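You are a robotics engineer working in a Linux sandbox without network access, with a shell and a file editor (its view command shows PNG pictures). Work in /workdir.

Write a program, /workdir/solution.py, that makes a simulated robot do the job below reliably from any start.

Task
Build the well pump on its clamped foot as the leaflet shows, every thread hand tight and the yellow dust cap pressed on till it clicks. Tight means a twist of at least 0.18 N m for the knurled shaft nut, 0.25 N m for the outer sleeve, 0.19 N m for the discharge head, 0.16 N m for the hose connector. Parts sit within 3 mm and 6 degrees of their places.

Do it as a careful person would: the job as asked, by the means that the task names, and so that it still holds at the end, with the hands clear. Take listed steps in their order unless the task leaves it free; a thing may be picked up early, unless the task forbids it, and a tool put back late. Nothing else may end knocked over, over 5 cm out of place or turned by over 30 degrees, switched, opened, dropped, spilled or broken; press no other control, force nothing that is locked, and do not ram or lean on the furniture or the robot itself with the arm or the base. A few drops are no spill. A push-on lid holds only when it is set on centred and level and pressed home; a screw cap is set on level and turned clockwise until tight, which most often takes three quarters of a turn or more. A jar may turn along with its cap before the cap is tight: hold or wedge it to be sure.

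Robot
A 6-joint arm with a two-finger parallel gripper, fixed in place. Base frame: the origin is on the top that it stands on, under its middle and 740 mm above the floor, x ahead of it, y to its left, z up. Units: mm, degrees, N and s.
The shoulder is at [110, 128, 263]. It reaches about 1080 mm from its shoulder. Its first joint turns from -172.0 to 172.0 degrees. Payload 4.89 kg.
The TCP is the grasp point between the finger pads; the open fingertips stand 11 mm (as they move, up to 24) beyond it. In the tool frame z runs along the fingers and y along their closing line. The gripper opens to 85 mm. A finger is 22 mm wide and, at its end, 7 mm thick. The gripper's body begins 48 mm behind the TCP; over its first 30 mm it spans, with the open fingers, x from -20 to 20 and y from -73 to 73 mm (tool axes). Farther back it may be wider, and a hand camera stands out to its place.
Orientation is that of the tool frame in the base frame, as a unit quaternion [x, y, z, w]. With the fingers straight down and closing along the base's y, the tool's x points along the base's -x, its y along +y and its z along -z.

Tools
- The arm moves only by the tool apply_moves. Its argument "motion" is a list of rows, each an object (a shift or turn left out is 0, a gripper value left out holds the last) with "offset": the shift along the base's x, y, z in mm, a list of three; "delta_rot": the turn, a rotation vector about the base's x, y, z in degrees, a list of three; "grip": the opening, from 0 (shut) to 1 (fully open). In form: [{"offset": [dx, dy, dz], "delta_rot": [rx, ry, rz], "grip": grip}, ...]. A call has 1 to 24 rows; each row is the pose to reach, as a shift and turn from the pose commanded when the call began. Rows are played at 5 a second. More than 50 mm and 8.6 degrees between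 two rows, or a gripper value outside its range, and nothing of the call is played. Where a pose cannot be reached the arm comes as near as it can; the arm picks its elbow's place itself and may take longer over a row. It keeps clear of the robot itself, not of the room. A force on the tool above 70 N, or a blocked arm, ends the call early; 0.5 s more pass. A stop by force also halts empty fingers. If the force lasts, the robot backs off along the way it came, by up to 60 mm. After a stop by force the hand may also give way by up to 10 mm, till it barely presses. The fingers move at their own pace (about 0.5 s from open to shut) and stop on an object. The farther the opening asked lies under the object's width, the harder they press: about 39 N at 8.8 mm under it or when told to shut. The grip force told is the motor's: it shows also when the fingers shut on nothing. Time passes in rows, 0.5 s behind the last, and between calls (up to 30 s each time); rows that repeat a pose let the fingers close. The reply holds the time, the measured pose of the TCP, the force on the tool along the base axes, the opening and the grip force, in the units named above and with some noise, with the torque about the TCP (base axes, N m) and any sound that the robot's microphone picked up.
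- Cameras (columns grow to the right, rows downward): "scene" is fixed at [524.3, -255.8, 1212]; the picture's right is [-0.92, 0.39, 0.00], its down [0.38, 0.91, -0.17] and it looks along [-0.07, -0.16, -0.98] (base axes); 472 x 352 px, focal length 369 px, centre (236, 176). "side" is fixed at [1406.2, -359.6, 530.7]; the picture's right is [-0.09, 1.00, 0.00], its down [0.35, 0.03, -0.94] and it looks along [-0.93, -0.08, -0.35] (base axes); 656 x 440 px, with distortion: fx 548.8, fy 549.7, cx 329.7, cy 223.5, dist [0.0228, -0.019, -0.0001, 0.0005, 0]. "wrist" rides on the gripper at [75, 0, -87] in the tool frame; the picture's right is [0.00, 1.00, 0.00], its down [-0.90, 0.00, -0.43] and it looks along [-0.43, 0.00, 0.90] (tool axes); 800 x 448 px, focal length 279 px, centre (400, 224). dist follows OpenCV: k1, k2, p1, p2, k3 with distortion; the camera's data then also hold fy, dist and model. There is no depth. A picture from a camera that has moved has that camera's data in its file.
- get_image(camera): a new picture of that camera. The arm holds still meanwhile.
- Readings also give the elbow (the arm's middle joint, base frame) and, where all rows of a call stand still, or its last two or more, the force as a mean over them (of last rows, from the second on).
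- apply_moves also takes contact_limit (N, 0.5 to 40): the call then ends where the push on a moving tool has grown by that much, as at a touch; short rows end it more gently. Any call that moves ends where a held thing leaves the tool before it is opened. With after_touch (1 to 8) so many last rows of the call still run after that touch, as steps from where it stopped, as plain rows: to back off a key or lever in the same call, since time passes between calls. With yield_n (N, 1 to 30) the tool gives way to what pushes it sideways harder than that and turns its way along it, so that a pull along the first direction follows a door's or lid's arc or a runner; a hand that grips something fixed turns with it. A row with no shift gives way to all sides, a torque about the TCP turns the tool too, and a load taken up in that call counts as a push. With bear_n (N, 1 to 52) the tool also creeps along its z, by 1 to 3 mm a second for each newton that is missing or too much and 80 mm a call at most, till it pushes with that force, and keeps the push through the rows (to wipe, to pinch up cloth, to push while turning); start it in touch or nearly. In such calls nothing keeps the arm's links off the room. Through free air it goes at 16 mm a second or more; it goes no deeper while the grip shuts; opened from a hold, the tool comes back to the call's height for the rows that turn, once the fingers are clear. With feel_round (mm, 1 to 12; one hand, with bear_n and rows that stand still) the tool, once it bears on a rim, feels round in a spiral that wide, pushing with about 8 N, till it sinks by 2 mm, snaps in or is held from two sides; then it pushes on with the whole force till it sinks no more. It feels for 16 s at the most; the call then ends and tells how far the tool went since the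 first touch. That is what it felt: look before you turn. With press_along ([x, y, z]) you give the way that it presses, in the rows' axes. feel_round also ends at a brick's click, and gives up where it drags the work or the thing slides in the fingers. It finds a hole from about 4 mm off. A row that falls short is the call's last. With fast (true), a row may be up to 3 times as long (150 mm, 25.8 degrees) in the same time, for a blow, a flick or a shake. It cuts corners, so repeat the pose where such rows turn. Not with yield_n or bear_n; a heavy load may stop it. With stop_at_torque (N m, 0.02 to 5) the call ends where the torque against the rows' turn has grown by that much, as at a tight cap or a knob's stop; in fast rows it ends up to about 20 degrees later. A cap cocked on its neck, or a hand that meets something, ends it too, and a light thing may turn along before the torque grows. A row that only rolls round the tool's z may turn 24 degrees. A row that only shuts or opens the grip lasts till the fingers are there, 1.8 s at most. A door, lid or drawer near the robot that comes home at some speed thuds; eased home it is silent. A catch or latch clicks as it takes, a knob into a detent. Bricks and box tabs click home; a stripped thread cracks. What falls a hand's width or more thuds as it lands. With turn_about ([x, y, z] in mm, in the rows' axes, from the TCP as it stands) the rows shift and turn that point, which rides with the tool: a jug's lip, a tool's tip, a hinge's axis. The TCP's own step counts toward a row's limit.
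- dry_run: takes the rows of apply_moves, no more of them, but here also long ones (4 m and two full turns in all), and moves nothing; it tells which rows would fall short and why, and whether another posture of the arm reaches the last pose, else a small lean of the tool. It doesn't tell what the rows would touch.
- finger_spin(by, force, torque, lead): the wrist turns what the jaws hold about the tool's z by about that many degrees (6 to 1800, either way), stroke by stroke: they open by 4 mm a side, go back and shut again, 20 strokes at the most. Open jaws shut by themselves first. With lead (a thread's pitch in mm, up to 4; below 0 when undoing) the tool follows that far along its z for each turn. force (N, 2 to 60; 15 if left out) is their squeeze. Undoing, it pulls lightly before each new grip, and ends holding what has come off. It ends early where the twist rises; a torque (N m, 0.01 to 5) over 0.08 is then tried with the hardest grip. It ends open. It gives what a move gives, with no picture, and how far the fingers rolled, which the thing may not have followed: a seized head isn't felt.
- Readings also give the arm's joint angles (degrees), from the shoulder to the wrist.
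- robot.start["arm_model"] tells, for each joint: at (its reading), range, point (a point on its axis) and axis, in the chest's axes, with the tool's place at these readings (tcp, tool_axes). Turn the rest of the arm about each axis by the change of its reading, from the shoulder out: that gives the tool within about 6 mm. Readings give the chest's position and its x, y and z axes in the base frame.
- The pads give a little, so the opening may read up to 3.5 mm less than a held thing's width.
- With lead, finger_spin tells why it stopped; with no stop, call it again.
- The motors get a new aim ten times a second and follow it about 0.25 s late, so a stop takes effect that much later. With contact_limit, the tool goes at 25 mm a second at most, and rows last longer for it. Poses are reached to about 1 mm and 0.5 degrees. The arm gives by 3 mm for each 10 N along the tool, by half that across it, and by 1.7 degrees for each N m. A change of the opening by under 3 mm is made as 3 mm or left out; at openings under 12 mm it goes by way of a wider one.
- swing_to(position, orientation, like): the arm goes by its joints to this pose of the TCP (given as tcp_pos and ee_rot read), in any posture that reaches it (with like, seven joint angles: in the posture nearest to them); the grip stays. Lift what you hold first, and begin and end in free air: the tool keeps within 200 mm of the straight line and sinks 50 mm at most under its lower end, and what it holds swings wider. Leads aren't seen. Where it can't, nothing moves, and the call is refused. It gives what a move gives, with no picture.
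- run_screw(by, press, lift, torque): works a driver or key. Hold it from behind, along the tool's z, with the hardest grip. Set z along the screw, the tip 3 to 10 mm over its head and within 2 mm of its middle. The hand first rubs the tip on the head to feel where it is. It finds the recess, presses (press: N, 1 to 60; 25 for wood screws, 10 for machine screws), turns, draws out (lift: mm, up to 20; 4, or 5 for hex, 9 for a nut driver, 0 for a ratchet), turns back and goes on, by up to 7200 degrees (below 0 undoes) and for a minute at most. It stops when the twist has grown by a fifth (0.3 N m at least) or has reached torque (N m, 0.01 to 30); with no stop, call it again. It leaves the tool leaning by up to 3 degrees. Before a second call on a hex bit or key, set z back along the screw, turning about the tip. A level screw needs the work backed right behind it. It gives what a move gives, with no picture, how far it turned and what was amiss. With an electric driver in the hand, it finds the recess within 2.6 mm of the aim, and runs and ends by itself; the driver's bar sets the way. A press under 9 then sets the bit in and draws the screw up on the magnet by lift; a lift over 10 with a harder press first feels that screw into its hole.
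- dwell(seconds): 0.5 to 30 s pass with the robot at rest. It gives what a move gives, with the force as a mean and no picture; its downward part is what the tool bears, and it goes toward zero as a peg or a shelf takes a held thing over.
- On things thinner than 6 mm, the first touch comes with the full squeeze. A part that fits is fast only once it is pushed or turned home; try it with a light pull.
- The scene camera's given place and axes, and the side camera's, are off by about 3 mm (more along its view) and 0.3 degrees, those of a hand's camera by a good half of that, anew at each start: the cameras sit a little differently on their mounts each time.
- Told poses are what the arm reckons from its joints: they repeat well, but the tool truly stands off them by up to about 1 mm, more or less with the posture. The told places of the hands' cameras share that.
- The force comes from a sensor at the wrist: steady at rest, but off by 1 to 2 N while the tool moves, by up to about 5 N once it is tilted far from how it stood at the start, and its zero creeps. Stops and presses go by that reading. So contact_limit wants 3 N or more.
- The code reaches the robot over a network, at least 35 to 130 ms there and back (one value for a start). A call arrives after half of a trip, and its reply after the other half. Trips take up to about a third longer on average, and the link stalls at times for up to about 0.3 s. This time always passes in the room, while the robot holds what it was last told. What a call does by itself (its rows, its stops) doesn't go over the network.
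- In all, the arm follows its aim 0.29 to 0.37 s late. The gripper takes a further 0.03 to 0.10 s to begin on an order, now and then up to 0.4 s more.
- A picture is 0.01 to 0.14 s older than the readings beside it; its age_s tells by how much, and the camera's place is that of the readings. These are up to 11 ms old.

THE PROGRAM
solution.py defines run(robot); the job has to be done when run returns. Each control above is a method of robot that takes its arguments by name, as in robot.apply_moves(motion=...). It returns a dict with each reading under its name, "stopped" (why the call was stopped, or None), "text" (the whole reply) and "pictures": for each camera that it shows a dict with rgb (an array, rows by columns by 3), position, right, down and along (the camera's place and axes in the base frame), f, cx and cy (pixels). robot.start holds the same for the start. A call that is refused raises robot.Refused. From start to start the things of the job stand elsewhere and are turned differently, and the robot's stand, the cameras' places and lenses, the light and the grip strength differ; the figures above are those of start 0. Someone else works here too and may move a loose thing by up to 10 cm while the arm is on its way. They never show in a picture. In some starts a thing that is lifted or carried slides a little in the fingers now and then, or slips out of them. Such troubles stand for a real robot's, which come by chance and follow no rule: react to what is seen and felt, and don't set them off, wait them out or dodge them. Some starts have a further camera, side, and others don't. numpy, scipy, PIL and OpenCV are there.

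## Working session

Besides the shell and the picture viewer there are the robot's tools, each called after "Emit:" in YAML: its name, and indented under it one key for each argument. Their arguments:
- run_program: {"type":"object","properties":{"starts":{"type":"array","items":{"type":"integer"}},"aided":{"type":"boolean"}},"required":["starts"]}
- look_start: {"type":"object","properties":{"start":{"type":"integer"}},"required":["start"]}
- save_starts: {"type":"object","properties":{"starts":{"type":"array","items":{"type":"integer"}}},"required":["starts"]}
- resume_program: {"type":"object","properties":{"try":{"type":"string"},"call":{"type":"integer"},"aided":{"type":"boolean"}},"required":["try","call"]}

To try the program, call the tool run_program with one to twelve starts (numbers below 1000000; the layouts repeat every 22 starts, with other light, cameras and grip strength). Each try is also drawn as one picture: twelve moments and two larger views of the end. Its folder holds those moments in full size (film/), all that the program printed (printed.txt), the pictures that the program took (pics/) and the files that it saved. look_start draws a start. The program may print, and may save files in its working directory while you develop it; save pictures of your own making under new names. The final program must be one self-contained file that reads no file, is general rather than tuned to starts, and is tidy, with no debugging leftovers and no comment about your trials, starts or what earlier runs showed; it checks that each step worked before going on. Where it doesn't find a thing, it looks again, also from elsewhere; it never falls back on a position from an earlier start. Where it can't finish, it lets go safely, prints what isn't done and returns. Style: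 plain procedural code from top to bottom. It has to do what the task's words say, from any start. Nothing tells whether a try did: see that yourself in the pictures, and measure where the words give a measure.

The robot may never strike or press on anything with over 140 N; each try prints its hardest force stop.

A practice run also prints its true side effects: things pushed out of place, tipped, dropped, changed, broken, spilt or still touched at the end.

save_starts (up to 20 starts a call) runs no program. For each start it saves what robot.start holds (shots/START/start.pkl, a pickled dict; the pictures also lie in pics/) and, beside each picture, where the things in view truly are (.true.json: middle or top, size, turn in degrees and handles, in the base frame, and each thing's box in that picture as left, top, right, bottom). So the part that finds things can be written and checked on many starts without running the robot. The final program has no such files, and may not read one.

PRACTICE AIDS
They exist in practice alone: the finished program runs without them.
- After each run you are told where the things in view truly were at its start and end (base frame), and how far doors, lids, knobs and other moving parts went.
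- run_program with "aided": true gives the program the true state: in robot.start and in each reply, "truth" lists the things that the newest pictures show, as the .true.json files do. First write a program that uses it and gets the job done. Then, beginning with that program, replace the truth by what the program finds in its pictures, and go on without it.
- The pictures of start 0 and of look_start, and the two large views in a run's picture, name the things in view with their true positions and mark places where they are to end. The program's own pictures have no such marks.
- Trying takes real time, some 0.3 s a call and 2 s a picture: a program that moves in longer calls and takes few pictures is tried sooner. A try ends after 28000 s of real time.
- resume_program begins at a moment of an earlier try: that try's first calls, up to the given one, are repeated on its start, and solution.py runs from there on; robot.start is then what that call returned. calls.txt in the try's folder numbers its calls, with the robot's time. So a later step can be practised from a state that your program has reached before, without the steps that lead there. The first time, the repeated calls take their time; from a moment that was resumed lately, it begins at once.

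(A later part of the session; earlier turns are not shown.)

Emit:
run_program:
  starts: [3,5,12,19,20,21]
  aided: true

```text
start 3: the program crashed; ended at 3653 s after 2073 calls; force stops 1, the hardest at 75 N; side effects: none; picture: runs/036_start3/film.png
truly, at the start (base frame, mm): strainer ring middle [556.0, -651.0, 11.0], turned 57.0 degrees; stage impeller middle [479.0, -524.0, 5.0], turned 86.0 degrees; diffuser bowl middle [534.0, -447.0, 10.0], turned -149.0 degrees; stage impeller middle [658.0, -642.0, 5.0], turned 24.0 degrees; diffuser bowl middle [279.0, -564.0, 10.0], turned 179.0 degrees; stage impeller middle [393.0, -484.0, 5.0], turned 24.0 degrees; diffuser bowl middle [632.0, -518.0, 10.0], turned -176.0 degrees; stage impeller middle [495.0, -774.0, 5.0], turned -70.0 degrees; diffuser bowl middle [656.0, -800.0, 10.0], turned -162.0 degrees; bearing spider middle [440.0, -361.0, 6.0], turned -71.0 degrees; shaft bush middle [585.0, -569.0, 9.0], turned -117.0 degrees; valve poppet middle [127.0, -344.0, 17.0], turned -20.0 degrees; knurled shaft nut middle [352.0, -394.0, 5.0], turned 55.0 degrees; outer sleeve middle [304.0, -254.0, 30.0], turned 158.0 degrees; discharge head middle [187.0, -392.0, 18.0], turned -48.0 degrees; hose connector middle [216.0, -314.0, 16.0], turned -44.0 degrees
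truly, at the end (base frame, mm): strainer ring middle [325.0, -599.0, 11.0], turned -141.0 degrees; stage impeller middle [479.0, -524.0, 5.0], turned 86.0 degrees; diffuser bowl middle [534.0, -447.0, 10.0], turned -149.0 degrees; stage impeller middle [658.0, -642.0, 5.0], turned 24.0 degrees; diffuser bowl middle [390.0, -625.0, 10.0], turned -172.0 degrees; stage impeller middle [96.0, -528.0, 5.0], turned -80.0 degrees; diffuser bowl middle [632.0, -518.0, 10.0], turned -176.0 degrees; stage impeller middle [495.0, -774.0, 5.0], turned -70.0 degrees; diffuser bowl middle [656.0, -800.0, 10.0], turned -162.0 degrees; bearing spider middle [442.0, -372.0, 6.0], turned -67.0 degrees; shaft bush middle [585.0, -569.0, 9.0], turned -117.0 degrees; valve poppet middle [188.0, -393.0, 32.0], turned -27.0 degrees; knurled shaft nut middle [352.0, -394.0, 5.0], turned 55.0 degrees; outer sleeve middle [397.0, -540.0, 30.0], turned -132.0 degrees; discharge head middle [187.0, -392.0, 18.0], turned -48.0 degrees; hose connector middle [216.0, -314.0, 16.0], turned -44.0 degrees
6/3 spi 0.96/9 cap 0.96/-1 bow 0.95/130 sle 0.89/305 con 1.00/1
  ends [1.05 7.  ]
EXAMINED stage impeller [ 420.18 -481.07    5.26] tilt 0.02 low 0.0 match 0.92 4
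   truth [420.0, -482.0, 5.0] 0
rim [ 0.04  0.17 -5.25] -0.07 0.93
PICK stage impeller [ 420.21 -480.9     0.  ] 60.0 -25.0 15.57
  grip [-0.94 -0.    0.  ] -0.3 0.85 39.7 42.1 y 0.22
   true [-2.29 -0.13 23.09] tilt 0 yaw 25.0 off axis 
IN HAND stage impeller [0] t 3502.3
PUT [  95.79 -527.38    0.  ] 24.06 tilt 0.08
   {'contact_limit': 5} t 3509.5 part [-194.2  -97.3    0.1] F [-1.7, -0.1, 1.1] g 39.7 41.9 TOUCH 
=== TEST strainer ring
rim [ -0.98  -0.16 -11.  ] 0.14 0.78
PICK strainer ring [ 556.21 -649.49    0.  ] 270.0 -25.0 19.43
  grip [-0.53 -0.42  0.  ] -0.25 0.82 58.0 42.0 y -0.1
   true [-2.82  0.15 17.88] tilt 0 yaw 57.0 off axis 
DROP strainer ring from [ 355. -524.  214.] [([325.0, -599.0, 11.0], 180)]
RETRY
LOST strainer ring
16 bus 1.00/2 imp 0.99/1 imp 0.99/1 nut 0.98/2 imp 0.98/4 rin 0.96/235 bow 0.96/129 bow 0.95/5 bow 0.95/3 bow 0.95/4 hea 0.94/0 imp 0.94/297 cap 0.93/-1 spi 0.93/12 sle 0.86/300 con 0.99/1
16 bus 1.00/0 imp 1.00/2 imp 1.00/2 imp 1.00/299 nut 0.99/1 imp 0.99/1 hea 0.99/1 rin 0.98/236 bow 0.97/130 bow 0.97/3 bow 0.97/5 spi 0.96/11 bow 0.96/1 cap 0.95/-1 sle 0.94/299 con 1.00/2
Traceback (most recent call last):
  File "solution.py", line 1749, in run
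    carry_out(cell,step)
    ~~~~~~~~~^^^^^^^^^^^
  File "solution.py", line 1607, in carry_out
    if fetch(cell, step) and fit(cell, step):
       ~~~~~^^^^^^^^^^^^
  File "solution.py", line 1295, in fetch
    if not part.settled and not examine(cell, part):
                                ~~~~~~~^^^^^^^^^^^^
  File "solution.py", line 1055, in examine
    part.pose, match = fit_outline(cell, views, part)
                       ~~~~~~~~~~~^^^^^^^^^^^^^^^^^^^
  File "solution.py", line 981, in fit_outline
    depth = ndimage.distance_transform_edt(patch_of(view, kind) & open_to_view(cell, view, part))
                                           ~~~~~~~~^^^^^^^^^^^^
  File "solution.py", line 951, in patch_of
    shaded = np.maximum(tints(view)[kind.colour], colours(view.rgb * 1.7)[kind.colour])
                                                  ~~~~~~~~~~~~~~~~~~~~~~~^^^^^^^^^^^^^
KeyError: 'not mat'

start 5: the program ran to its end; ended at 868 s after 499 calls; force stops 0; side effects: none; picture: runs/036_start5/film.png
truly, at the start (base frame, mm): strainer ring middle [439.0, -273.0, 11.0], turned -93.0 degrees; stage impeller middle [549.0, -198.0, 5.0], turned 34.0 degrees; diffuser bowl middle [636.0, -135.0, 10.0], turned -58.0 degrees; stage impeller middle [928.0, -89.0, 5.0], turned 168.0 degrees; diffuser bowl middle [759.0, -304.0, 10.0], turned -164.0 degrees; stage impeller middle [629.0, -294.0, 5.0], turned -171.0 degrees; diffuser bowl middle [617.0, 24.0, 10.0], turned 119.0 degrees; stage impeller middle [879.0, 11.0, 5.0], turned -19.0 degrees; diffuser bowl middle [756.0, 26.0, 10.0], turned -19.0 degrees; bearing spider middle [793.0, -150.0, 6.0], turned 108.0 degrees; shaft bush middle [750.0, -229.0, 9.0], turned 52.0 degrees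; valve poppet middle [347.0, -110.0, 17.0], turned -1.0 degrees; knurled shaft nut middle [459.0, 32.0, 5.0], turned -71.0 degrees; outer sleeve middle [315.0, -240.0, 30.0], turned 75.0 degrees; discharge head middle [182.0, -248.0, 18.0], turned 162.0 degrees; hose connector middle [582.0, -51.0, 16.0], turned -4.0 degrees
truly, at the end (base frame, mm): strainer ring middle [439.0, -273.0, 11.0], turned -93.0 degrees; stage impeller middle [549.0, -198.0, 5.0], turned 34.0 degrees; diffuser bowl middle [683.0, -122.0, 10.0], turned -58.0 degrees; stage impeller middle [928.0, -89.0, 5.0], turned 168.0 degrees; diffuser bowl middle [759.0, -304.0, 10.0], turned -164.0 degrees; stage impeller middle [629.0, -294.0, 5.0], turned -171.0 degrees; diffuser bowl middle [617.0, 24.0, 10.0], turned 119.0 degrees; stage impeller middle [879.0, 11.0, 5.0], turned -19.0 degrees; diffuser bowl middle [756.0, 26.0, 10.0], turned -19.0 degrees; bearing spider middle [800.0, -161.0, 6.0], turned 113.0 degrees; shaft bush middle [523.0, -261.0, 9.0], turned 9.0 degrees; valve poppet middle [331.0, -397.0, 17.0], turned -20.0 degrees; knurled shaft nut middle [459.0, 32.0, 5.0], turned -71.0 degrees; outer sleeve middle [315.0, -240.0, 30.0], turned 75.0 degrees; discharge head middle [182.0, -248.0, 18.0], turned 162.0 degrees; hose connector middle [595.0, -85.0, 22.0], turned 64.0 degrees

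start 12: the program crashed; ended at 1098 s after 595 calls; force stops 0; side effects: none; picture: runs/036_start12/film.png
truly, at the start (base frame, mm): strainer ring middle [120.0, -292.0, 11.0], turned -65.0 degrees; stage impeller middle [30.0, -464.0, 5.0], turned 179.0 degrees; diffuser bowl middle [202.0, -463.0, 10.0], turned -75.0 degrees; stage impeller middle [212.0, -709.0, 5.0], turned -65.0 degrees; diffuser bowl middle [186.0, -784.0, 10.0], turned 177.0 degrees; stage impeller middle [-51.0, -684.0, 5.0], turned -71.0 degrees; diffuser bowl middle [174.0, -577.0, 10.0], turned -83.0 degrees; stage impeller middle [-2.0, -857.0, 5.0], turned -46.0 degrees; diffuser bowl middle [304.0, -694.0, 10.0], turned -83.0 degrees; bearing spider middle [18.0, -737.0, 6.0], turned 173.0 degrees; shaft bush middle [123.0, -710.0, 9.0], turned 97.0 degrees; valve poppet middle [291.0, -207.0, 17.0], turned 134.0 degrees; knurled shaft nut middle [136.0, -486.0, 5.0], turned 158.0 degrees; outer sleeve middle [-69.0, -364.0, 30.0], turned -168.0 degrees; discharge head middle [273.0, -334.0, 18.0], turned -154.0 degrees; hose connector middle [3.0, -541.0, 16.0], turned -167.0 degrees
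truly, at the end (base frame, mm): strainer ring middle [120.0, -292.0, 11.0], turned -67.0 degrees; stage impeller middle [30.0, -464.0, 5.0], turned 179.0 degrees; diffuser bowl middle [202.0, -463.0, 10.0], turned -75.0 degrees; stage impeller middle [212.0, -709.0, 5.0], turned -65.0 degrees; diffuser bowl middle [186.0, -784.0, 10.0], turned 177.0 degrees; stage impeller middle [-51.0, -684.0, 5.0], turned -71.0 degrees; diffuser bowl middle [174.0, -577.0, 10.0], turned -83.0 degrees; stage impeller middle [-2.0, -857.0, 5.0], turned -46.0 degrees; diffuser bowl middle [304.0, -694.0, 10.0], turned -83.0 degrees; bearing spider middle [18.0, -737.0, 6.0], turned 173.0 degrees; shaft bush middle [123.0, -710.0, 9.0], turned 97.0 degrees; valve poppet middle [291.0, -207.0, 17.0], turned 134.0 degrees; knurled shaft nut middle [262.0, -564.0, 5.0], turned -40.0 degrees; outer sleeve middle [-69.0, -364.0, 30.0], turned -168.0 degrees; discharge head middle [273.0, -334.0, 18.0], turned -154.0 degrees; hose connector middle [3.0, -541.0, 16.0], turned -167.0 degrees
00/1 hea 1.00/1 sle 1.00/3 nut 1.00/149 rin 0.99/2 spi 0.98/2 imp 0.98/1 pop 0.97/2 imp 0.97/2 bow 0.96/6 bow 0.96/2 bow 0.96/5 bow 0.95/5 imp 0.95/0 cap 0.89/-1 imp 0.87/2 con 1.00/1
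EXAMINED outer sleeve [ -69.31 -368.07   29.7 ] tilt 89.94 low -0.36 match 0.89 2
   truth [-69.0, -364.0, 30.0] 90
not there outer sleeve True 1.0
RETRY
17 hea 1.00/2 bus 1.00/1 nut 0.99/149 spi 0.98/1 imp 0.97/1 imp 0.97/1 bow 0.96/5 bow 0.95/4 bow 0.95/1 bow 0.94/4 rin 0.94/1 pop 0.93/3 imp 0.91/1 con 1.00/1 imp 0.83/2 sle 0.83/184 cap 0.83/-1
17 hea 1.00/1 bus 1.00/2 nut 1.00/149 sle 1.00/4 rin 0.99/2 spi 0.99/2 imp 0.98/2 pop 0.98/2 bow 0.97/6 imp 0.97/0 bow 0.96/2 bow 0.96/5 bow 0.96/5 imp 0.95/1 cap 0.88/-1 imp 0.86/1 con 1.00/1
FAILED the outer sleeve couldn't be fitted
=== TEST strainer ring
rim [  1.97  -0.54 -11.  ] 0.19 0.96
PICK strainer ring [ 119.9  -292.81    0.  ] 300.0 -25.0 19.24
  grip [-0.92  0.63  0.  ] -0.28 0.81 57.7 44.8 y 0.64
   true [-1.9   0.48 18.3 ] tilt 0 yaw -65.0 off axis 
DROP strainer ring from [ 120. -292.  172.] [([120.0, -292.0, 11.0], 0)]
RETRY
LOST strainer ring
17 hea 1.00/3 nut 1.00/149 bus 1.00/1 imp 0.98/1 spi 0.97/1 imp 0.97/1 bow 0.96/1 bow 0.96/5 bow 0.95/1 bow 0.95/4 rin 0.94/1 pop 0.92/3 imp 0.91/1 con 1.00/1 imp 0.84/2 cap 0.83/-1 sle 0.83/10
Traceback (most recent call last):
  File "solution.py", line 1749, in run
    carry_out(cell,step)
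    ~~~~~~~~~^^^^^^^^^^^
  File "solution.py", line 1607, in carry_out
    if fetch(cell, step) and fit(cell, step):
       ~~~~~^^^^^^^^^^^^
  File "solution.py", line 1295, in fetch
    if not part.settled and not examine(cell, part):
                                ~~~~~~~^^^^^^^^^^^^
  File "solution.py", line 1055, in examine
    part.pose, match = fit_outline(cell, views, part)
                       ~~~~~~~~~~~^^^^^^^^^^^^^^^^^^^
  File "solution.py", line 981, in fit_outline
    depth = ndimage.distance_transform_edt(patch_of(view, kind) & open_to_view(cell, view, part))
                                           ~~~~~~~~^^^^^^^^^^^^
  File "solution.py", line 951, in patch_of
    shaded = np.maximum(tints(view)[kind.colour], colours(view.rgb * 1.7)[kind.colour])
                                                  ~~~~~~~~~~~~~~~~~~~~~~~^^^^^^^^^^^^^
KeyError: 'not mat'

start 19: the program crashed; ended at 212 s after 121 calls; force stops 0; side effects: none; picture: runs/036_start19/film.png
truly, at the start (base frame, mm): strainer ring middle [595.0, -532.0, 11.0], turned -159.0 degrees; stage impeller middle [333.0, -273.0, 5.0], turned 20.0 degrees; diffuser bowl middle [546.0, -324.0, 10.0], turned 97.0 degrees; stage impeller middle [834.0, -394.0, 5.0], turned -123.0 degrees; diffuser bowl middle [471.0, -132.0, 10.0], turned 176.0 degrees; stage impeller middle [641.0, -386.0, 5.0], turned -130.0 degrees; diffuser bowl middle [684.0, -623.0, 10.0], turned -24.0 degrees; stage impeller middle [720.0, -266.0, 5.0], turned 109.0 degrees; diffuser bowl middle [745.0, -357.0, 10.0], turned -12.0 degrees; bearing spider middle [550.0, -454.0, 6.0], turned -134.0 degrees; shaft bush middle [546.0, -176.0, 9.0], turned 30.0 degrees; valve poppet middle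 [401.0, -66.0, 17.0], turned -145.0 degrees; knurled shaft nut middle [586.0, -236.0, 5.0], turned -132.0 degrees; outer sleeve middle [543.0, -66.0, 30.0], turned -165.0 degrees; discharge head middle [209.0, -245.0, 18.0], turned 171.0 degrees; hose connector middle [363.0, -125.0, 16.0], turned -153.0 degrees
truly, at the end (base frame, mm): strainer ring middle [585.0, -476.0, 17.0], turned -156.0 degrees; stage impeller middle [333.0, -273.0, 5.0], turned 20.0 degrees; diffuser bowl middle [546.0, -324.0, 10.0], turned 97.0 degrees; stage impeller middle [834.0, -394.0, 5.0], turned -123.0 degrees; diffuser bowl middle [471.0, -132.0, 10.0], turned 176.0 degrees; stage impeller middle [641.0, -386.0, 5.0], turned -130.0 degrees; diffuser bowl middle [684.0, -623.0, 10.0], turned -24.0 degrees; stage impeller middle [720.0, -266.0, 5.0], turned 109.0 degrees; diffuser bowl middle [745.0, -357.0, 10.0], turned -12.0 degrees; bearing spider middle [550.0, -454.0, 6.0], turned -134.0 degrees; shaft bush middle [546.0, -176.0, 9.0], turned 30.0 degrees; valve poppet middle [401.0, -66.0, 17.0], turned -145.0 degrees; knurled shaft nut middle [586.0, -236.0, 5.0], turned -132.0 degrees; outer sleeve middle [543.0, -66.0, 30.0], turned -165.0 degrees; discharge head middle [209.0, -245.0, 18.0], turned 171.0 degrees; hose connector middle [363.0, -125.0, 16.0], turned -153.0 degrees
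leaflet [ 432.09 -507.66  125.64] 1.35
foot 0.95 [ 431.23 -217.24  135.52]
calib [ 431.24 -218.67   -1.14   -1.13   -0.25    0.05   -0.05    0.1 ] res [-0.07  0.04 -0.04  0.12  0.21 -0.1  -0.09  0.03  0.03 -0.04 -0.04 -0.05]
17 nut 1.00/0 bus 1.00/3 rin 0.99/1 pop 0.99/0 imp 0.97/0 imp 0.96/1 imp 0.96/2 cap 0.96/-1 bow 0.95/3 bow 0.94/1 spi 0.94/1 bow 0.94/4 bow 0.93/4 imp 0.93/2 sle 0.92/2 con 0.99/0 hea 0.80/5
=== TEST strainer ring
rim [ -0.02  -0.35 -11.  ] 0.14 0.79
PICK strainer ring [ 594.51 -532.12    0.  ] 300.0 -25.0 19.9
  grip [-0.84  0.22  0.  ] -0.19 0.85 58.1 35.8 y 0.31
   true [-1.86 -0.31 17.98] tilt 0 yaw -159.0 off axis 
DROP strainer ring from [ 568. -452.  151.] [([585.0, -476.0, 17.0], 14)]
RETRY
LOST strainer ring
16 nut 1.00/1 bus 1.00/2 pop 0.98/1 hea 0.97/1 cap 0.96/-1 imp 0.96/2 imp 0.96/2 imp 0.95/2 bow 0.94/1 bow 0.93/5 bow 0.93/2 imp 0.93/2 sle 0.92/3 bow 0.92/4 rin 0.91/57 con 1.00/3
16 bus 1.00/1 hea 1.00/1 nut 1.00/2 imp 0.99/1 bow 0.98/4 imp 0.98/1 pop 0.98/1 imp 0.97/2 sle 0.97/2 imp 0.97/1 cap 0.96/-1 bow 0.96/2 bow 0.96/2 bow 0.95/3 rin 0.92/57 con 1.00/2
Traceback (most recent call last):
  File "solution.py", line 1749, in run
    carry_out(cell,step)
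    ~~~~~~~~~^^^^^^^^^^^
  File "solution.py", line 1607, in carry_out
    if fetch(cell, step) and fit(cell, step):
       ~~~~~^^^^^^^^^^^^
  File "solution.py", line 1295, in fetch
    if not part.settled and not examine(cell, part):
                                ~~~~~~~^^^^^^^^^^^^
  File "solution.py", line 1055, in examine
    part.pose, match = fit_outline(cell, views, part)
                       ~~~~~~~~~~~^^^^^^^^^^^^^^^^^^^
  File "solution.py", line 981, in fit_outline
    depth = ndimage.distance_transform_edt(patch_of(view, kind) & open_to_view(cell, view, part))
                                           ~~~~~~~~^^^^^^^^^^^^
  File "solution.py", line 951, in patch_of
    shaded = np.maximum(tints(view)[kind.colour], colours(view.rgb * 1.7)[kind.colour])
                                                  ~~~~~~~~~~~~~~~~~~~~~~~^^^^^^^^^^^^^
KeyError: 'not mat'

start 20: the program ran to its end; ended at 4154 s after 2242 calls; force stops 0; side effects: none; picture: runs/036_start20/film.png
truly, at the start (base frame, mm): strainer ring middle [308.0, -297.0, 11.0], turned 27.0 degrees; stage impeller middle [342.0, -661.0, 5.0], turned -86.0 degrees; diffuser bowl middle [410.0, -368.0, 10.0], turned -167.0 degrees; stage impeller middle [418.0, -469.0, 5.0], turned -121.0 degrees; diffuser bowl middle [210.0, -733.0, 10.0], turned 109.0 degrees; stage impeller middle [182.0, -445.0, 5.0], turned 105.0 degrees; diffuser bowl middle [175.0, -863.0, 10.0], turned -132.0 degrees; stage impeller middle [428.0, -668.0, 5.0], turned 44.0 degrees; diffuser bowl middle [307.0, -575.0, 10.0], turned 7.0 degrees; bearing spider middle [153.0, -573.0, 6.0], turned -179.0 degrees; shaft bush middle [273.0, -756.0, 9.0], turned -22.0 degrees; valve poppet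 middle [325.0, -200.0, 16.0], turned -129.0 degrees; knurled shaft nut middle [360.0, -84.0, 5.0], turned -139.0 degrees; outer sleeve middle [469.0, -247.0, 29.0], turned 69.0 degrees; discharge head middle [73.0, -333.0, 17.0], turned -124.0 degrees; hose connector middle [381.0, -580.0, 16.0], turned -158.0 degrees
truly, at the end (base frame, mm): strainer ring middle [308.0, -297.0, 11.0], turned 27.0 degrees; stage impeller middle [342.0, -661.0, 5.0], turned -86.0 degrees; diffuser bowl middle [410.0, -368.0, 10.0], turned -167.0 degrees; stage impeller middle [418.0, -469.0, 5.0], turned -121.0 degrees; diffuser bowl middle [210.0, -733.0, 10.0], turned 109.0 degrees; stage impeller middle [157.0, -400.0, 5.0], turned 151.0 degrees; diffuser bowl middle [175.0, -863.0, 10.0], turned -132.0 degrees; stage impeller middle [428.0, -668.0, 5.0], turned 44.0 degrees; diffuser bowl middle [307.0, -575.0, 10.0], turned 7.0 degrees; bearing spider middle [153.0, -573.0, 6.0], turned -179.0 degrees; shaft bush middle [236.0, -528.0, 9.0], turned -73.0 degrees; valve poppet middle [299.0, -503.0, 16.0], turned -87.0 degrees; knurled shaft nut middle [462.0, -36.0, 5.0], turned -120.0 degrees; outer sleeve middle [469.0, -247.0, 29.0], turned 69.0 degrees; discharge head middle [475.0, 134.0, 17.0], turned -45.0 degrees; hose connector middle [413.0, -573.0, 21.0], turned 70.0 degrees

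start 21: the program ran to its end; ended at 1311 s after 708 calls; force stops 0; side effects: none; picture: runs/036_start21/film.png
truly, at the start (base frame, mm): strainer ring middle [615.0, -186.0, 11.0], turned 142.0 degrees; stage impeller middle [553.0, 62.0, 5.0], turned 114.0 degrees; diffuser bowl middle [721.0, -183.0, 10.0], turned -93.0 degrees; stage impeller middle [614.0, -94.0, 5.0], turned -115.0 degrees; diffuser bowl middle [748.0, 98.0, 10.0], turned -43.0 degrees; stage impeller middle [895.0, -50.0, 5.0], turned 18.0 degrees; diffuser bowl middle [718.0, -61.0, 10.0], turned -59.0 degrees; stage impeller middle [820.0, -44.0, 5.0], turned 21.0 degrees; diffuser bowl middle [1000.0, -46.0, 10.0], turned -59.0 degrees; bearing spider middle [596.0, -284.0, 6.0], turned -76.0 degrees; shaft bush middle [893.0, -223.0, 9.0], turned 136.0 degrees; valve poppet middle [613.0, -27.0, 17.0], turned 159.0 degrees; knurled shaft nut middle [416.0, -148.0, 5.0], turned 83.0 degrees; outer sleeve middle [452.0, -251.0, 30.0], turned 41.0 degrees; discharge head middle [184.0, -87.0, 18.0], turned -156.0 degrees; hose connector middle [480.0, -34.0, 16.0], turned -113.0 degrees
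truly, at the end (base frame, mm): strainer ring middle [615.0, -187.0, 11.0], turned 141.0 degrees; stage impeller middle [553.0, 62.0, 5.0], turned 114.0 degrees; diffuser bowl middle [245.0, -346.0, 10.0], turned 98.0 degrees; stage impeller middle [616.0, -91.0, 5.0], turned -118.0 degrees; diffuser bowl middle [748.0, 98.0, 10.0], turned -43.0 degrees; stage impeller middle [895.0, -50.0, 5.0], turned 18.0 degrees; diffuser bowl middle [737.0, 5.0, 10.0], turned -56.0 degrees; stage impeller middle [820.0, -44.0, 5.0], turned 21.0 degrees; diffuser bowl middle [1000.0, -46.0, 10.0], turned -59.0 degrees; bearing spider middle [704.0, -121.0, 6.0], turned -139.0 degrees; shaft bush middle [650.0, 61.0, 9.0], turned -159.0 degrees; valve poppet middle [365.0, -379.0, 17.0], turned 119.0 degrees; knurled shaft nut middle [416.0, -148.0, 5.0], turned 83.0 degrees; outer sleeve middle [452.0, -251.0, 30.0], turned 41.0 degrees; discharge head middle [616.0, 2.0, 18.0], turned -172.0 degrees; hose connector middle [480.0, -34.0, 16.0], turned -113.0 degrees
```

```bash
cd /workdir && for s in 5 21 20; do echo "#### $s"; grep -E "^(=== |DROP|EXAMINED|   truth|IN HAND|FAILED|candidate|PUT|easing|not there|  ends)" runs/036_start$s/printed.txt | sed 's/np.float64//g; s/  */ /g' | cut -c1-130 | awk '{k=$1} {if(k==p && k=="not") next; p=k; print}' | head -70; done
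```

```text
#### 5
=== TEST shaft bush
DROP shaft bush from [ 721. -227. 102.] [([779.0, -210.0, 9.0], 180)]
EXAMINED shaft bush [ 779.76 -209.94 9. ] tilt 179.98 low -0.0 match 0.87 4
 truth [779.0, -210.0, 9.0] 180
PUT [ 522.27 -259.87 0. ] 20.93 tilt 179.79
EXAMINED shaft bush [ 523.03 -260.62 9.03] tilt 179.87 low 0.0 match 0.87 4
PUT [ 522.27 -259.87 0. ] 8.36 tilt 65.04
EXAMINED shaft bush [ 523.83 -257.43 11.26] tilt 71.07 low -0.12 match 0.87 4
 truth [524.0, -258.0, 11.0] 71
PUT [ 522.27 -259.87 0. ] 24.1 tilt 0.14
EXAMINED shaft bush [ 522.58 -260.17 9.02] tilt 0.11 low 0.0 match 0.87 4
 truth [523.0, -261.0, 9.0] 0
IN HAND shaft bush [0] t 343.8
PUT [ 522.27 -259.87 0. ] 26.95 tilt 0.39
=== TEST bearing spider
DROP bearing spider from [ 742. -168. 133.] [([772.0, -161.0, 6.0], 0)]
EXAMINED bearing spider [ 771.84 -160.26 6.03] tilt 0.06 low 0.0 match 0.93 4
 truth [772.0, -161.0, 6.0] 0
IN HAND bearing spider [0] t 439.9
PUT [ 800.23 -159.67 0. ] 26.61 tilt 0.26
=== TEST dust cap
DROP dust cap from [436. -71. 135.] []
 ends [0.52 2.5 ]
EXAMINED dust cap [431.24 -64.95 8.51] tilt 0.03 low 0.01 match 0.89 4
IN HAND dust cap [] t 538.9
PUT [ 212.23 -387.82 0. ] 26.84 tilt 0.23
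=== TEST diffuser bowl
DROP diffuser bowl from [ 610. -142. 113.] [([645.0, -128.0, 10.0], 0)]
 ends [ 6.5 12.42]
EXAMINED diffuser bowl [ 644.84 -127.62 10.03] tilt 0.07 low 0.0 match 0.87 4
 truth [645.0, -128.0, 10.0] 0
IN HAND diffuser bowl [0] t 640.0
PUT [ 682.71 -121.09 0. ] 26.65 tilt 0.04
=== TEST valve poppet
DROP valve poppet from [ 347. -109. 77.] [([347.0, -109.0, 17.0], 0)]
EXAMINED valve poppet [ 347.41 -108.66 16.51] tilt 0.05 low 0.0 match 0.93 4
 truth [347.0, -109.0, 17.0] 0
IN HAND valve poppet [1] t 734.5
PUT [ 331.91 -396.48 0. ] 26.79 tilt 0.34
=== TEST hose connector
PUT [595.11 -84.67 0. ] 26.52 tilt 0.16
DROP hose connector from [ 534. -129. 143.] [([557.0, -117.0, 22.0], 0)]
EXAMINED hose connector [ 556.36 -116.98 22.06] tilt 2.56 low -0.0 match 0.75 4
 truth [557.0, -117.0, 22.0] 0
IN HAND hose connector [0] t 856.1
PUT [595.11 -84.67 0. ] 26.56 tilt 0.16
#### 21
=== TEST shaft bush
DROP shaft bush from [ 804. -197. 132.] []
EXAMINED shaft bush [ 842.91 -235.71 9. ] tilt 179.99 low -0.0 match 0.87 4
PUT [649.28 61.71 0. ] 21.53 tilt 179.99
EXAMINED shaft bush [649.66 60.9 9.02] tilt 179.92 low -0.0 match 0.87 4
 truth [649.0, 61.0, 9.0] 180
PUT [649.28 61.71 0. ] 12.97 tilt 65.13
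EXAMINED shaft bush [650.95 57.42 11.37] tilt 71.12 low -0.06 match 0.88 4
 truth [651.0, 57.0, 11.0] 71
PUT [649.28 61.71 0. ] 26.48 tilt 0.08
EXAMINED shaft bush [649.27 61.82 9.01] tilt 0.01 low 0.0 match 0.87 4
 truth [649.0, 61.0, 9.0] 0
IN HAND shaft bush [0] t 306.9
PUT [649.28 61.71 0. ] 26.64 tilt 0.16
=== TEST diffuser bowl
DROP diffuser bowl from [ 610. -142. 182.] [([606.0, -64.0, 17.0], 159)]
 ends [5.39 6.5 ]
EXAMINED diffuser bowl [606.25 -62.74 15.56] tilt 166.47 low -0.05 match 0.91 4
 truth [606.0, -64.0, 17.0] 159
 ends [4.75 6.5 ]
EXAMINED diffuser bowl [606.27 -63.15 15.82] tilt 165.9 low 0.02 match 0.9 4
 truth [606.0, -64.0, 17.0] 159
PUT [ 245.85 -345.41 0. ] 9.22 tilt 48.84
 ends [ 6.5 10.32]
EXAMINED diffuser bowl [ 258.46 -337.28 10.1 ] tilt 0.22 low -0.0 match 0.89 3
 truth [258.0, -337.0, 10.0] 0
IN HAND diffuser bowl [0] t 746.1
PUT [ 245.85 -345.41 0. ] 25.24 tilt 0.2
=== TEST dust cap
PUT [ 761.43 -182.06 0. ] 26.7 tilt 0.2
DROP dust cap from [ 706. -169. 137.] []
 ends [2.5 0.68]
EXAMINED dust cap [ 725.71 -175.6 8.51] tilt 0.03 low 0.0 match 0.87 4
IN HAND dust cap [] t 879.0
PUT [ 761.43 -182.06 0. ] 26.68 tilt 0.16
=== TEST valve poppet
DROP valve poppet from [613. -26. 65.] [([613.0, -27.0, 17.0], 0)]
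EXAMINED valve poppet [612.96 -26.48 16.51] tilt 0.03 low 0.0 match 0.89 4
 truth [613.0, -27.0, 17.0] 0
IN HAND valve poppet [0] t 976.4
PUT [ 364.81 -379.29 0. ] 26.52 tilt 0.11
=== TEST discharge head
PUT [617.35 2.71 0. ] 26.95 tilt 0.2
DROP discharge head from [618. 3. 70.] [([616.0, 2.0, 18.0], 0)]
EXAMINED discharge head [616.56 2.36 17.55] tilt 0.1 low 0.01 match 0.9 4
 truth [616.0, 2.0, 18.0] 0
IN HAND discharge head [0] t 1100.5
PUT [617.35 2.71 0. ] 26.91 tilt 0.0
=== TEST bearing spider
DROP bearing spider from [ 588. -265. 97.] [([591.0, -277.0, 6.0], 0)]
EXAMINED bearing spider [ 591.59 -276.27 6.1 ] tilt 0.15 low 0.03 match 0.92 4
 truth [591.0, -277.0, 6.0] 0
IN HAND bearing spider [0] t 1296.8
PUT [ 703.4 -120.15 0. ] 26.62 tilt 0.08
#### 20
=== TEST discharge head
PUT [443.54 86.41 0. ] 26.63 tilt 0.25
DROP discharge head from [475. -23. 95.] [([488.0, 96.0, 17.0], 180)]
EXAMINED discharge head [489.02 95.89 17.68] tilt 179.65 low 0.04 match 0.93 3
 truth [488.0, 96.0, 17.0] 180
PUT [443.54 86.41 0. ] 10.16 tilt 60.12
EXAMINED discharge head [471.51 135.61 17.65] tilt 179.74 low 0.04 match 0.93 3
 truth [472.0, 136.0, 17.0] 180
PUT [443.54 86.41 0. ] 10.37 tilt 59.84
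EXAMINED discharge head [468.27 135.72 17.69] tilt 179.54 low 0.0 match 0.93 3
PUT [443.54 86.41 0. ] 10.3 tilt 60.19
EXAMINED discharge head [470.71 133.51 17.62] tilt 179.78 low 0.03 match 0.93 3
 truth [471.0, 134.0, 17.0] 180
PUT [443.54 86.41 0. ] 10.76 tilt 60.42
EXAMINED discharge head [472.27 138.57 17.58] tilt 179.8 low 0.0 match 0.93 3
PUT [443.54 86.41 0. ] 10.57 tilt 60.08
EXAMINED discharge head [470.16 137.19 17.56] tilt 179.86 low 0.0 match 0.93 3
 truth [471.0, 138.0, 17.0] 180
PUT [443.54 86.41 0. ] 10.27 tilt 59.89
EXAMINED discharge head [470.72 139.05 17.53] tilt 179.92 low -0.0 match 0.93 3
PUT [443.54 86.41 0. ] 10.28 tilt 60.03
EXAMINED discharge head [466.38 138.41 17.56] tilt 179.86 low 0.0 match 0.93 3
 truth [467.0, 139.0, 17.0] 180
PUT [443.54 86.41 0. ] 10.33 tilt 60.02
EXAMINED discharge head [471.63 137.13 17.71] tilt 179.49 low -0.0 match 0.93 3
EXAMINED discharge head [471.4 137.07 17.52] tilt 179.95 low -0.0 match 0.94 3
PUT [443.54 86.41 0. ] 10.52 tilt 60.37
EXAMINED discharge head [476.65 137.38 17.71] tilt 179.56 low 0.04 match 0.93 3
 truth [477.0, 138.0, 17.0] 180
PUT [443.54 86.41 0. ] 10.89 tilt 59.51
EXAMINED discharge head [470.7 133.13 17.64] tilt 179.71 low 0.02 match 0.93 3
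PUT [443.54 86.41 0. ] 10.59 tilt 60.02
EXAMINED discharge head [469.28 138.24 17.51] tilt 179.98 low 0.0 match 0.93 3
 truth [469.0, 138.0, 17.0] 180
PUT [443.54 86.41 0. ] 10.2 tilt 60.09
EXAMINED discharge head [464.15 143.28 17.57] tilt 179.86 low 0.01 match 0.93 3
 truth [464.0, 144.0, 17.0] 180
PUT [443.54 86.41 0. ] 10.58 tilt 59.97
EXAMINED discharge head [476.05 129.96 17.54] tilt 179.91 low -0.0 match 0.92 3
PUT [443.54 86.41 0. ] 10.03 tilt 59.92
EXAMINED discharge head [472.41 136.86 17.57] tilt 179.82 low 0.0 match 0.93 3
PUT [443.54 86.41 0. ] 10.36 tilt 60.12
EXAMINED discharge head [468.66 139.07 17.63] tilt 179.72 low 0.02 match 0.93 3
 truth [469.0, 140.0, 17.0] 180
PUT [443.54 86.41 0. ] 10.45 tilt 59.63
EXAMINED discharge head [475.88 133.92 17.53] tilt 179.93 low 0.0 match 0.92 3
PUT [443.54 86.41 0. ] 10.62 tilt 59.84
EXAMINED discharge head [472.65 138.89 17.77] tilt 179.84 low 0.2 match 0.93 3
 truth [473.0, 140.0, 17.0] 180
PUT [443.54 86.41 0. ] 10.04 tilt 60.14
EXAMINED discharge head [471.07 136.02 17.68] tilt 179.69 low 0.06 match 0.92 3
PUT [443.54 86.41 0. ] 10.6 tilt 59.6
EXAMINED discharge head [468.79 135.08 17.61] tilt 179.74 low 0.0 match 0.93 3
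 truth [469.0, 136.0, 17.0] 180
PUT [443.54 86.41 0. ] 10.7 tilt 60.4
EXAMINED discharge head [470.96 132.86 17.54] tilt 179.89 low 0.0 match 0.93 3
 truth [472.0, 133.0, 17.0] 180
PUT [443.54 86.41 0. ] 10.38 tilt 59.98
EXAMINED discharge head [460.91 144.47 17.56] tilt 179.85 low 0.0 match 0.93 3
 truth [461.0, 145.0, 17.0] 180
PUT [443.54 86.41 0. ] 10.43 tilt 60.21
EXAMINED discharge head [468.54 134.74 17.54] tilt 179.91 low -0.0 match 0.92 3
PUT [443.54 86.41 0. ] 10.54 tilt 59.98
EXAMINED discharge head [471.52 137.31 17.66] tilt 179.6 low -0.0 match 0.93 3
PUT [443.54 86.41 0. ] 10.35 tilt 60.0
EXAMINED discharge head [473.68 137.32 17.56] tilt 179.89 low 0.02 match 0.93 3
 truth [474.0, 137.0, 17.0] 180
PUT [443.54 86.41 0. ] 10.51 tilt 59.85
EXAMINED discharge head [473.64 136.01 17.55] tilt 179.91 low 0.02 match 0.92 3
PUT [443.54 86.41 0. ] 10.3 tilt 60.09
```

```bash
cd /workdir && f(){ grep -E "^(=== |DROP|EXAMINED|   truth|IN HAND|FAILED|candidate|PUT|easing|not there|RETRY|PICK|   +\{.*TOUCH|   bad)" runs/036_start$1/printed.txt | sed 's/np.float64//g; s/  */ /g' | cut -c1-120; }; f 20 | grep -v -E "head|PUT \[443|RETRY|PICK|TOUCH| 1[78].0\] 180" | head -40; echo '#### 12'; f 12 | grep -v TOUCH | sed -n '/TEST outer/,$p' | head -12; echo '#### 3'; f 3 | awk '/^===/{n=0} n++<22' | head -110
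```

```text
=== TEST knurled shaft nut
DROP knurled shaft nut from [ 367. -271. 155.] [([377.0, -227.0, 5.0], 0)]
EXAMINED knurled shaft nut [ 376.27 -226.69 5.01] tilt 0.02 low 0.0 match 0.94 4
 truth [377.0, -227.0, 5.0] 0
IN HAND knurled shaft nut [0] t 3430.7
PUT [462.43 -35.83 0. ] 26.63 tilt 0.11
=== TEST shaft bush
DROP shaft bush from [ 279. -731. 95.] [([273.0, -755.0, 9.0], 0)]
EXAMINED shaft bush [ 272.87 -754.58 9.12] tilt 0.8 low -0.0 match 0.91 3
 truth [273.0, -755.0, 9.0] 0
IN HAND shaft bush [0] t 3537.4
PUT [ 236.52 -527.22 0. ] 26.77 tilt 0.42
=== TEST valve poppet
DROP valve poppet from [ 330. -275. 103.] [([328.0, -239.0, 16.0], 0)]
EXAMINED valve poppet [ 327.59 -239.29 16.52] tilt 0.09 low 0.0 match 0.88 4
 truth [328.0, -239.0, 16.0] 0
IN HAND valve poppet [1] t 3641.0
PUT [ 299.01 -502.84 0. ] 25.77 tilt 0.11
=== TEST stage impeller
DROP stage impeller from [ 230. -439. 138.] [([205.0, -443.0, 5.0], 0)]
EXAMINED stage impeller [ 205.06 -443.39 5.25] tilt 0.01 low 0.0 match 0.92 4
 truth [205.0, -443.0, 5.0] 0
IN HAND stage impeller [0] t 3756.8
PUT [ 157.88 -399.49 0. ] 26.75 tilt 0.17
=== TEST hose connector
PUT [ 413.02 -573.57 0. ] 23.29 tilt 90.19
EXAMINED hose connector [ 393.99 -568.65 17.09] tilt 105.83 low -0.13 match 0.69 4
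 truth [395.0, -569.0, 15.0] 103
PUT [ 413.02 -573.57 0. ] 22.6 tilt 105.72
EXAMINED hose connector [ 411.42 -573.89 17.05] tilt 107.32 low -0.15 match 0.72 4
 truth [411.0, -574.0, 15.0] 103
PUT [ 413.02 -573.57 0. ] 19.6 tilt 107.41
EXAMINED hose connector [ 414.09 -573.56 18.23] tilt 89.98 low -0.28 match 0.67 4
 truth [413.0, -574.0, 15.0] 103
PUT [ 413.02 -573.57 0. ] 22.79 tilt 0.17
DROP hose connector from [ 390. -550. 98.] [([409.0, -572.0, 21.0], 0)]
EXAMINED hose connector [ 462.62 -709.26 25.91] tilt 132.88 low 3.35 match 0.0 4
candidate 1.0 [ 162.38 -421.16 0. ]
EXAMINED hose connector [ 239.9 -380.59 58.81] tilt 85.89 low 39.66 match 0.0 4
candidate 1.0 [ 338.8 -643.05 0. ]
#### 12
=== TEST outer sleeve
not there outer sleeve True 0.81
RETRY
not there outer sleeve True 0.81
RETRY
not there outer sleeve False 0.62
RETRY
EXAMINED outer sleeve [ -69.06 -368.02 29.85] tilt 89.83 low -0.34 match 0.93 2
 truth [-69.0, -364.0, 30.0] 90
not there outer sleeve True 0.82
RETRY
EXAMINED outer sleeve [ -69.69 -368.68 29.42] tilt 89.95 low -0.59 match 0.9 2
#### 3
=== TEST outer sleeve
PICK outer sleeve [ 361.24 -277.76 29.5 ] 337.14 0.0 18.83
PUT [ 409.58 -645.86 0. ] 23.76 tilt 89.89
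 {'contact_limit': 5} t 83.5 part [ 88.9 -268.4 28.7] F [0.0, 0.8, -1.0] g 57.5 41.9 TOUCH 
PICK outer sleeve [ 377.96 -697.88 29.5 ] 60.48 -35.0 13.47
PUT [ 409.58 -645.86 0. ] 22.86 tilt 0.04
 {'contact_limit': 5} t 109.5 part [ 119.5 -215.8 0.9] F [-2.1, 1.8, 0.6] g 57.5 41.8 TOUCH 
PICK outer sleeve [ 410.21 -645.85 0. ] 290.0 0.0 19.95
DROP outer sleeve from [ 321. -500. 166.] [([339.0, -534.0, 62.0], 0)]
RETRY
EXAMINED outer sleeve [ 328.01 -507. 68.21] tilt 34.39 low 0.14 match 0.58 4
 truth [339.0, -534.0, 62.0] 0
PICK outer sleeve [ 312.86 -475.43 17.05] -64.36 -10.0 16.41
 {'contact_limit': 6} t 219.4 [330.4, -513.7, 86.8] F [-0.7, 0.3, 0.0] g 72.5 0.2 TOUCH 
RETRY
EXAMINED outer sleeve [ 324.89 -508.06 68.21] tilt 34.09 low 0.06 match 0.63 4
 truth [339.0, -534.0, 62.0] 0
PICK outer sleeve [ 307.98 -477.7 16.87] -60.88 -5.0 16.36
 {'contact_limit': 6} t 306.2 [327.7, -513.9, 83.5] F [0.1, 1.6, 1.0] g 72.5 0.1 TOUCH 
RETRY
EXAMINED outer sleeve [ 327.53 -505.04 66.85] tilt 39.24 low -0.03 match 0.58 4
PICK outer sleeve [ 311.7 -469.16 18.83] -66.2 -15.0 14.8
=== TEST diffuser bowl
PICK diffuser bowl [ 278.92 -562.9 0. ] 280.0 -25.0 19.97
DROP diffuser bowl from [ 284. -540. 115.] [([282.0, -565.0, 10.0], 0)]
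EXAMINED diffuser bowl [ 282.23 -564.02 10.02] tilt 0.04 low 0.0 match 0.86 4
 truth [282.0, -565.0, 10.0] 0
RETRY
EXAMINED diffuser bowl [ 282.17 -563.95 10.01] tilt 0.02 low 0.01 match 0.86 4
 truth [282.0, -565.0, 10.0] 0
PICK diffuser bowl [ 282.04 -564.53 0. ] 280.0 -25.0 19.98
IN HAND diffuser bowl [0] t 1819.8
PUT [ 389.22 -623.83 0. ] 26.9 tilt 0.17
 {'contact_limit': 5} t 1824.0 part [ 99.3 -193.2 0. ] F [-0.2, 1.6, 1.4] g 50.4 41.8 TOUCH 
=== TEST valve poppet
PICK valve poppet [ 127.3 -343.37 0. ] 260.0 0.0 17.75
DROP valve poppet from [ 197. -404. 126.] [([188.0, -393.0, 32.0], 0)]
RETRY
candidate 0.95 [ 174.87 -372.59 0. ]
EXAMINED valve poppet [ 179.89 -378.86 18.03] tilt 4.92 low 0.59 match 0.0 4
 truth [188.0, -393.0, 32.0] 0
candidate 0.91 [ 162.55 -385.56 0. ]
EXAMINED valve poppet [ 173.61 -390.72 20.27] tilt 10.9 low 1.82 match 0.0 4
 truth [188.0, -393.0, 32.0] 0
RETRY
candidate 0.94 [ 172.82 -370.35 0. ]
EXAMINED valve poppet [ 181.42 -381.1 18.8 ] tilt 2.46 low 1.8 match 0.0 4
 truth [188.0, -393.0, 32.0] 0
candidate 0.9 [ 159.55 -384.62 0. ]
EXAMINED valve poppet [ 175.02 -391.56 23.53] tilt 21.17 low 3.91 match 0.0 4
 truth [188.0, -393.0, 32.0] 0
RETRY
candidate 0.97 [ 173.94 -372.59 0. ]
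EXAMINED valve poppet [ 178.96 -378.86 18.03] tilt 4.92 low 0.59 match 0.0 4
 truth [188.0, -393.0, 32.0] 0
candidate 0.91 [ 161.21 -385.17 0. ]
=== TEST bearing spider
PICK bearing spider [ 440.32 -360.03 0. ] 300.0 -25.0 19.97
DROP bearing spider from [ 440. -359. 85.] [([441.0, -360.0, 6.0], 0)]
RETRY
EXAMINED bearing spider [ 441.03 -359.37 6.07] tilt 0.15 low 0.0 match 0.94 4
 truth [441.0, -360.0, 6.0] 0
PICK bearing spider [ 440.98 -359.7 0. ] 300.0 -25.0 19.97
IN HAND bearing spider [0] t 3232.5
PUT [ 441.61 -371.13 0. ] 26.94 tilt 0.13
 {'contact_limit': 5} t 3236.0 part [151.9 59.6 -0.5] F [-1.9, 0.7, 0.8] g 50.4 41.4 TOUCH 
=== TEST stage impeller
PICK stage impeller [ 393.48 -483.13 0. ] 290.0 -25.0 19.97
PICK stage impeller [ 393.48 -483.13 0. ] 290.0 -35.0 16.64
PICK stage impeller [ 393.48 -483.13 0. ] 290.0 -45.0 13.31
PICK stage impeller [ 394.61 -482.39 0. ] 50.0 -25.0 1.22
DROP stage impeller from [ 424. -483. 83.] [([420.0, -482.0, 5.0], 0)]
EXAMINED stage impeller [ 420.18 -481.07 5.26] tilt 0.02 low 0.0 match 0.92 4
 truth [420.0, -482.0, 5.0] 0
PICK stage impeller [ 420.21 -480.9 0. ] 60.0 -25.0 15.57
IN HAND stage impeller [0] t 3502.3
PUT [ 95.79 -527.38 0. ] 24.06 tilt 0.08
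 {'contact_limit': 5} t 3509.5 part [-194.2 -97.3 0.1] F [-1.7, -0.1, 1.1] g 39.7 41.9 TOUCH 
=== TEST strainer ring
PICK strainer ring [ 556.21 -649.49 0. ] 270.0 -25.0 19.43
DROP strainer ring from [ 355. -524. 214.] [([325.0, -599.0, 11.0], 180)]
RETRY
```

```bash
cd /workdir && grep -v "no route" runs/036_start20/printed.txt | sed -n '/TEST hose/,$p' | sed 's/np.float64//g; s/  */ /g' | grep -v -E "^ (grip|true|truth)|TOUCH" | sed -E 's/^(1[67]) .*(con [0-9.\/]*).*/\1 \2/' | cut -c1-120 | head -50; grep -n -B4 -E "above 70|force on the tool (rose|exceed|above)|blocked" runs/036_start3/printed.txt | cut -c1-200 | head -12; grep -n "F \[" runs/036_start3/printed.txt | grep -v TOUCH | cut -c1-220 | head
```

```text
=== TEST hose connector
PICK hose connector [ 388.86 -599.05 16. ] 293.01 0.0 15.55
PUT [ 413.02 -573.57 0. ] 23.29 tilt 90.19
PICK hose connector [ 433.86 -578.62 16. ] 166.52 -45.0 17.17
 t 3805.6 part [ 134.4 -169.1 65.5] F [-1.3, 0.8, -2.6] g 10.1 0.1 the held thing left the tool 
RETRY
LOST hose connector
17 con 0.99/18
EXAMINED hose connector [ 393.99 -568.65 17.09] tilt 105.83 low -0.13 match 0.69 4
PICK hose connector [ 414.35 -572.28 22.96] 349.87 0.0 18.45
PUT [ 413.02 -573.57 0. ] 22.6 tilt 105.72
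EXAMINED hose connector [ 411.42 -573.89 17.05] tilt 107.32 low -0.15 match 0.72 4
PICK hose connector [ 397.52 -588.99 23.45] 227.37 0.0 18.41
PUT [ 413.02 -573.57 0. ] 19.6 tilt 107.41
EXAMINED hose connector [ 414.09 -573.56 18.23] tilt 89.98 low -0.28 match 0.67 4
PICK hose connector [ 394.17 -575.05 16. ] 1.91 -45.0 18.8
PUT [ 413.02 -573.57 0. ] 22.79 tilt 0.17
rim [ -4.55 2.28 -21.54] -0.41 0.97
PICK hose connector [ 408.47 -571.29 0. ] 290.0 0.0 20.0
DROP hose connector from [ 390. -550. 98.] [([409.0, -572.0, 21.0], 0)]
RETRY
LOST hose connector
17 con 0.86/73
EXAMINED hose connector [ 462.62 -709.26 25.91] tilt 132.88 low 3.35 match 0.0 4
candidate 1.0 [ 162.38 -421.16 0. ]
EXAMINED hose connector [ 239.9 -380.59 58.81] tilt 85.89 low 39.66 match 0.0 4
candidate 1.0 [ 338.8 -643.05 0. ]
EXAMINED hose connector [ 413.16 -659.83 34.29] tilt 117.21 low 14.7 match 0.0 4
candidate 0.97 [ 406.52 -566.36 0. ]
EXAMINED hose connector [ 408.81 -571.66 21.55] tilt 0.22 low 0.0 match 0.69 4
rim [ -0.31 -0.23 -21.5 ] -0.41 0.97
PICK hose connector [ 408.49 -571.89 0. ] 290.0 0.0 20.0
IN HAND hose connector [0] t 4142.2
PUT [ 413.02 -573.57 0. ] 26.66 tilt 0.23
 
80:   bad grip t 1154.3 [332.7, -514.8, 84.5] F [-0.8, -0.3, 5.4] g 71.2 36.4  
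244:    t 3248.5 [398.9, -507.1, 92.2] F [-2.2, 1.0, 3.7] g 68.9 0.2 the force on the tool passed its limit at 75 N (the readings are from after the stop) 
```

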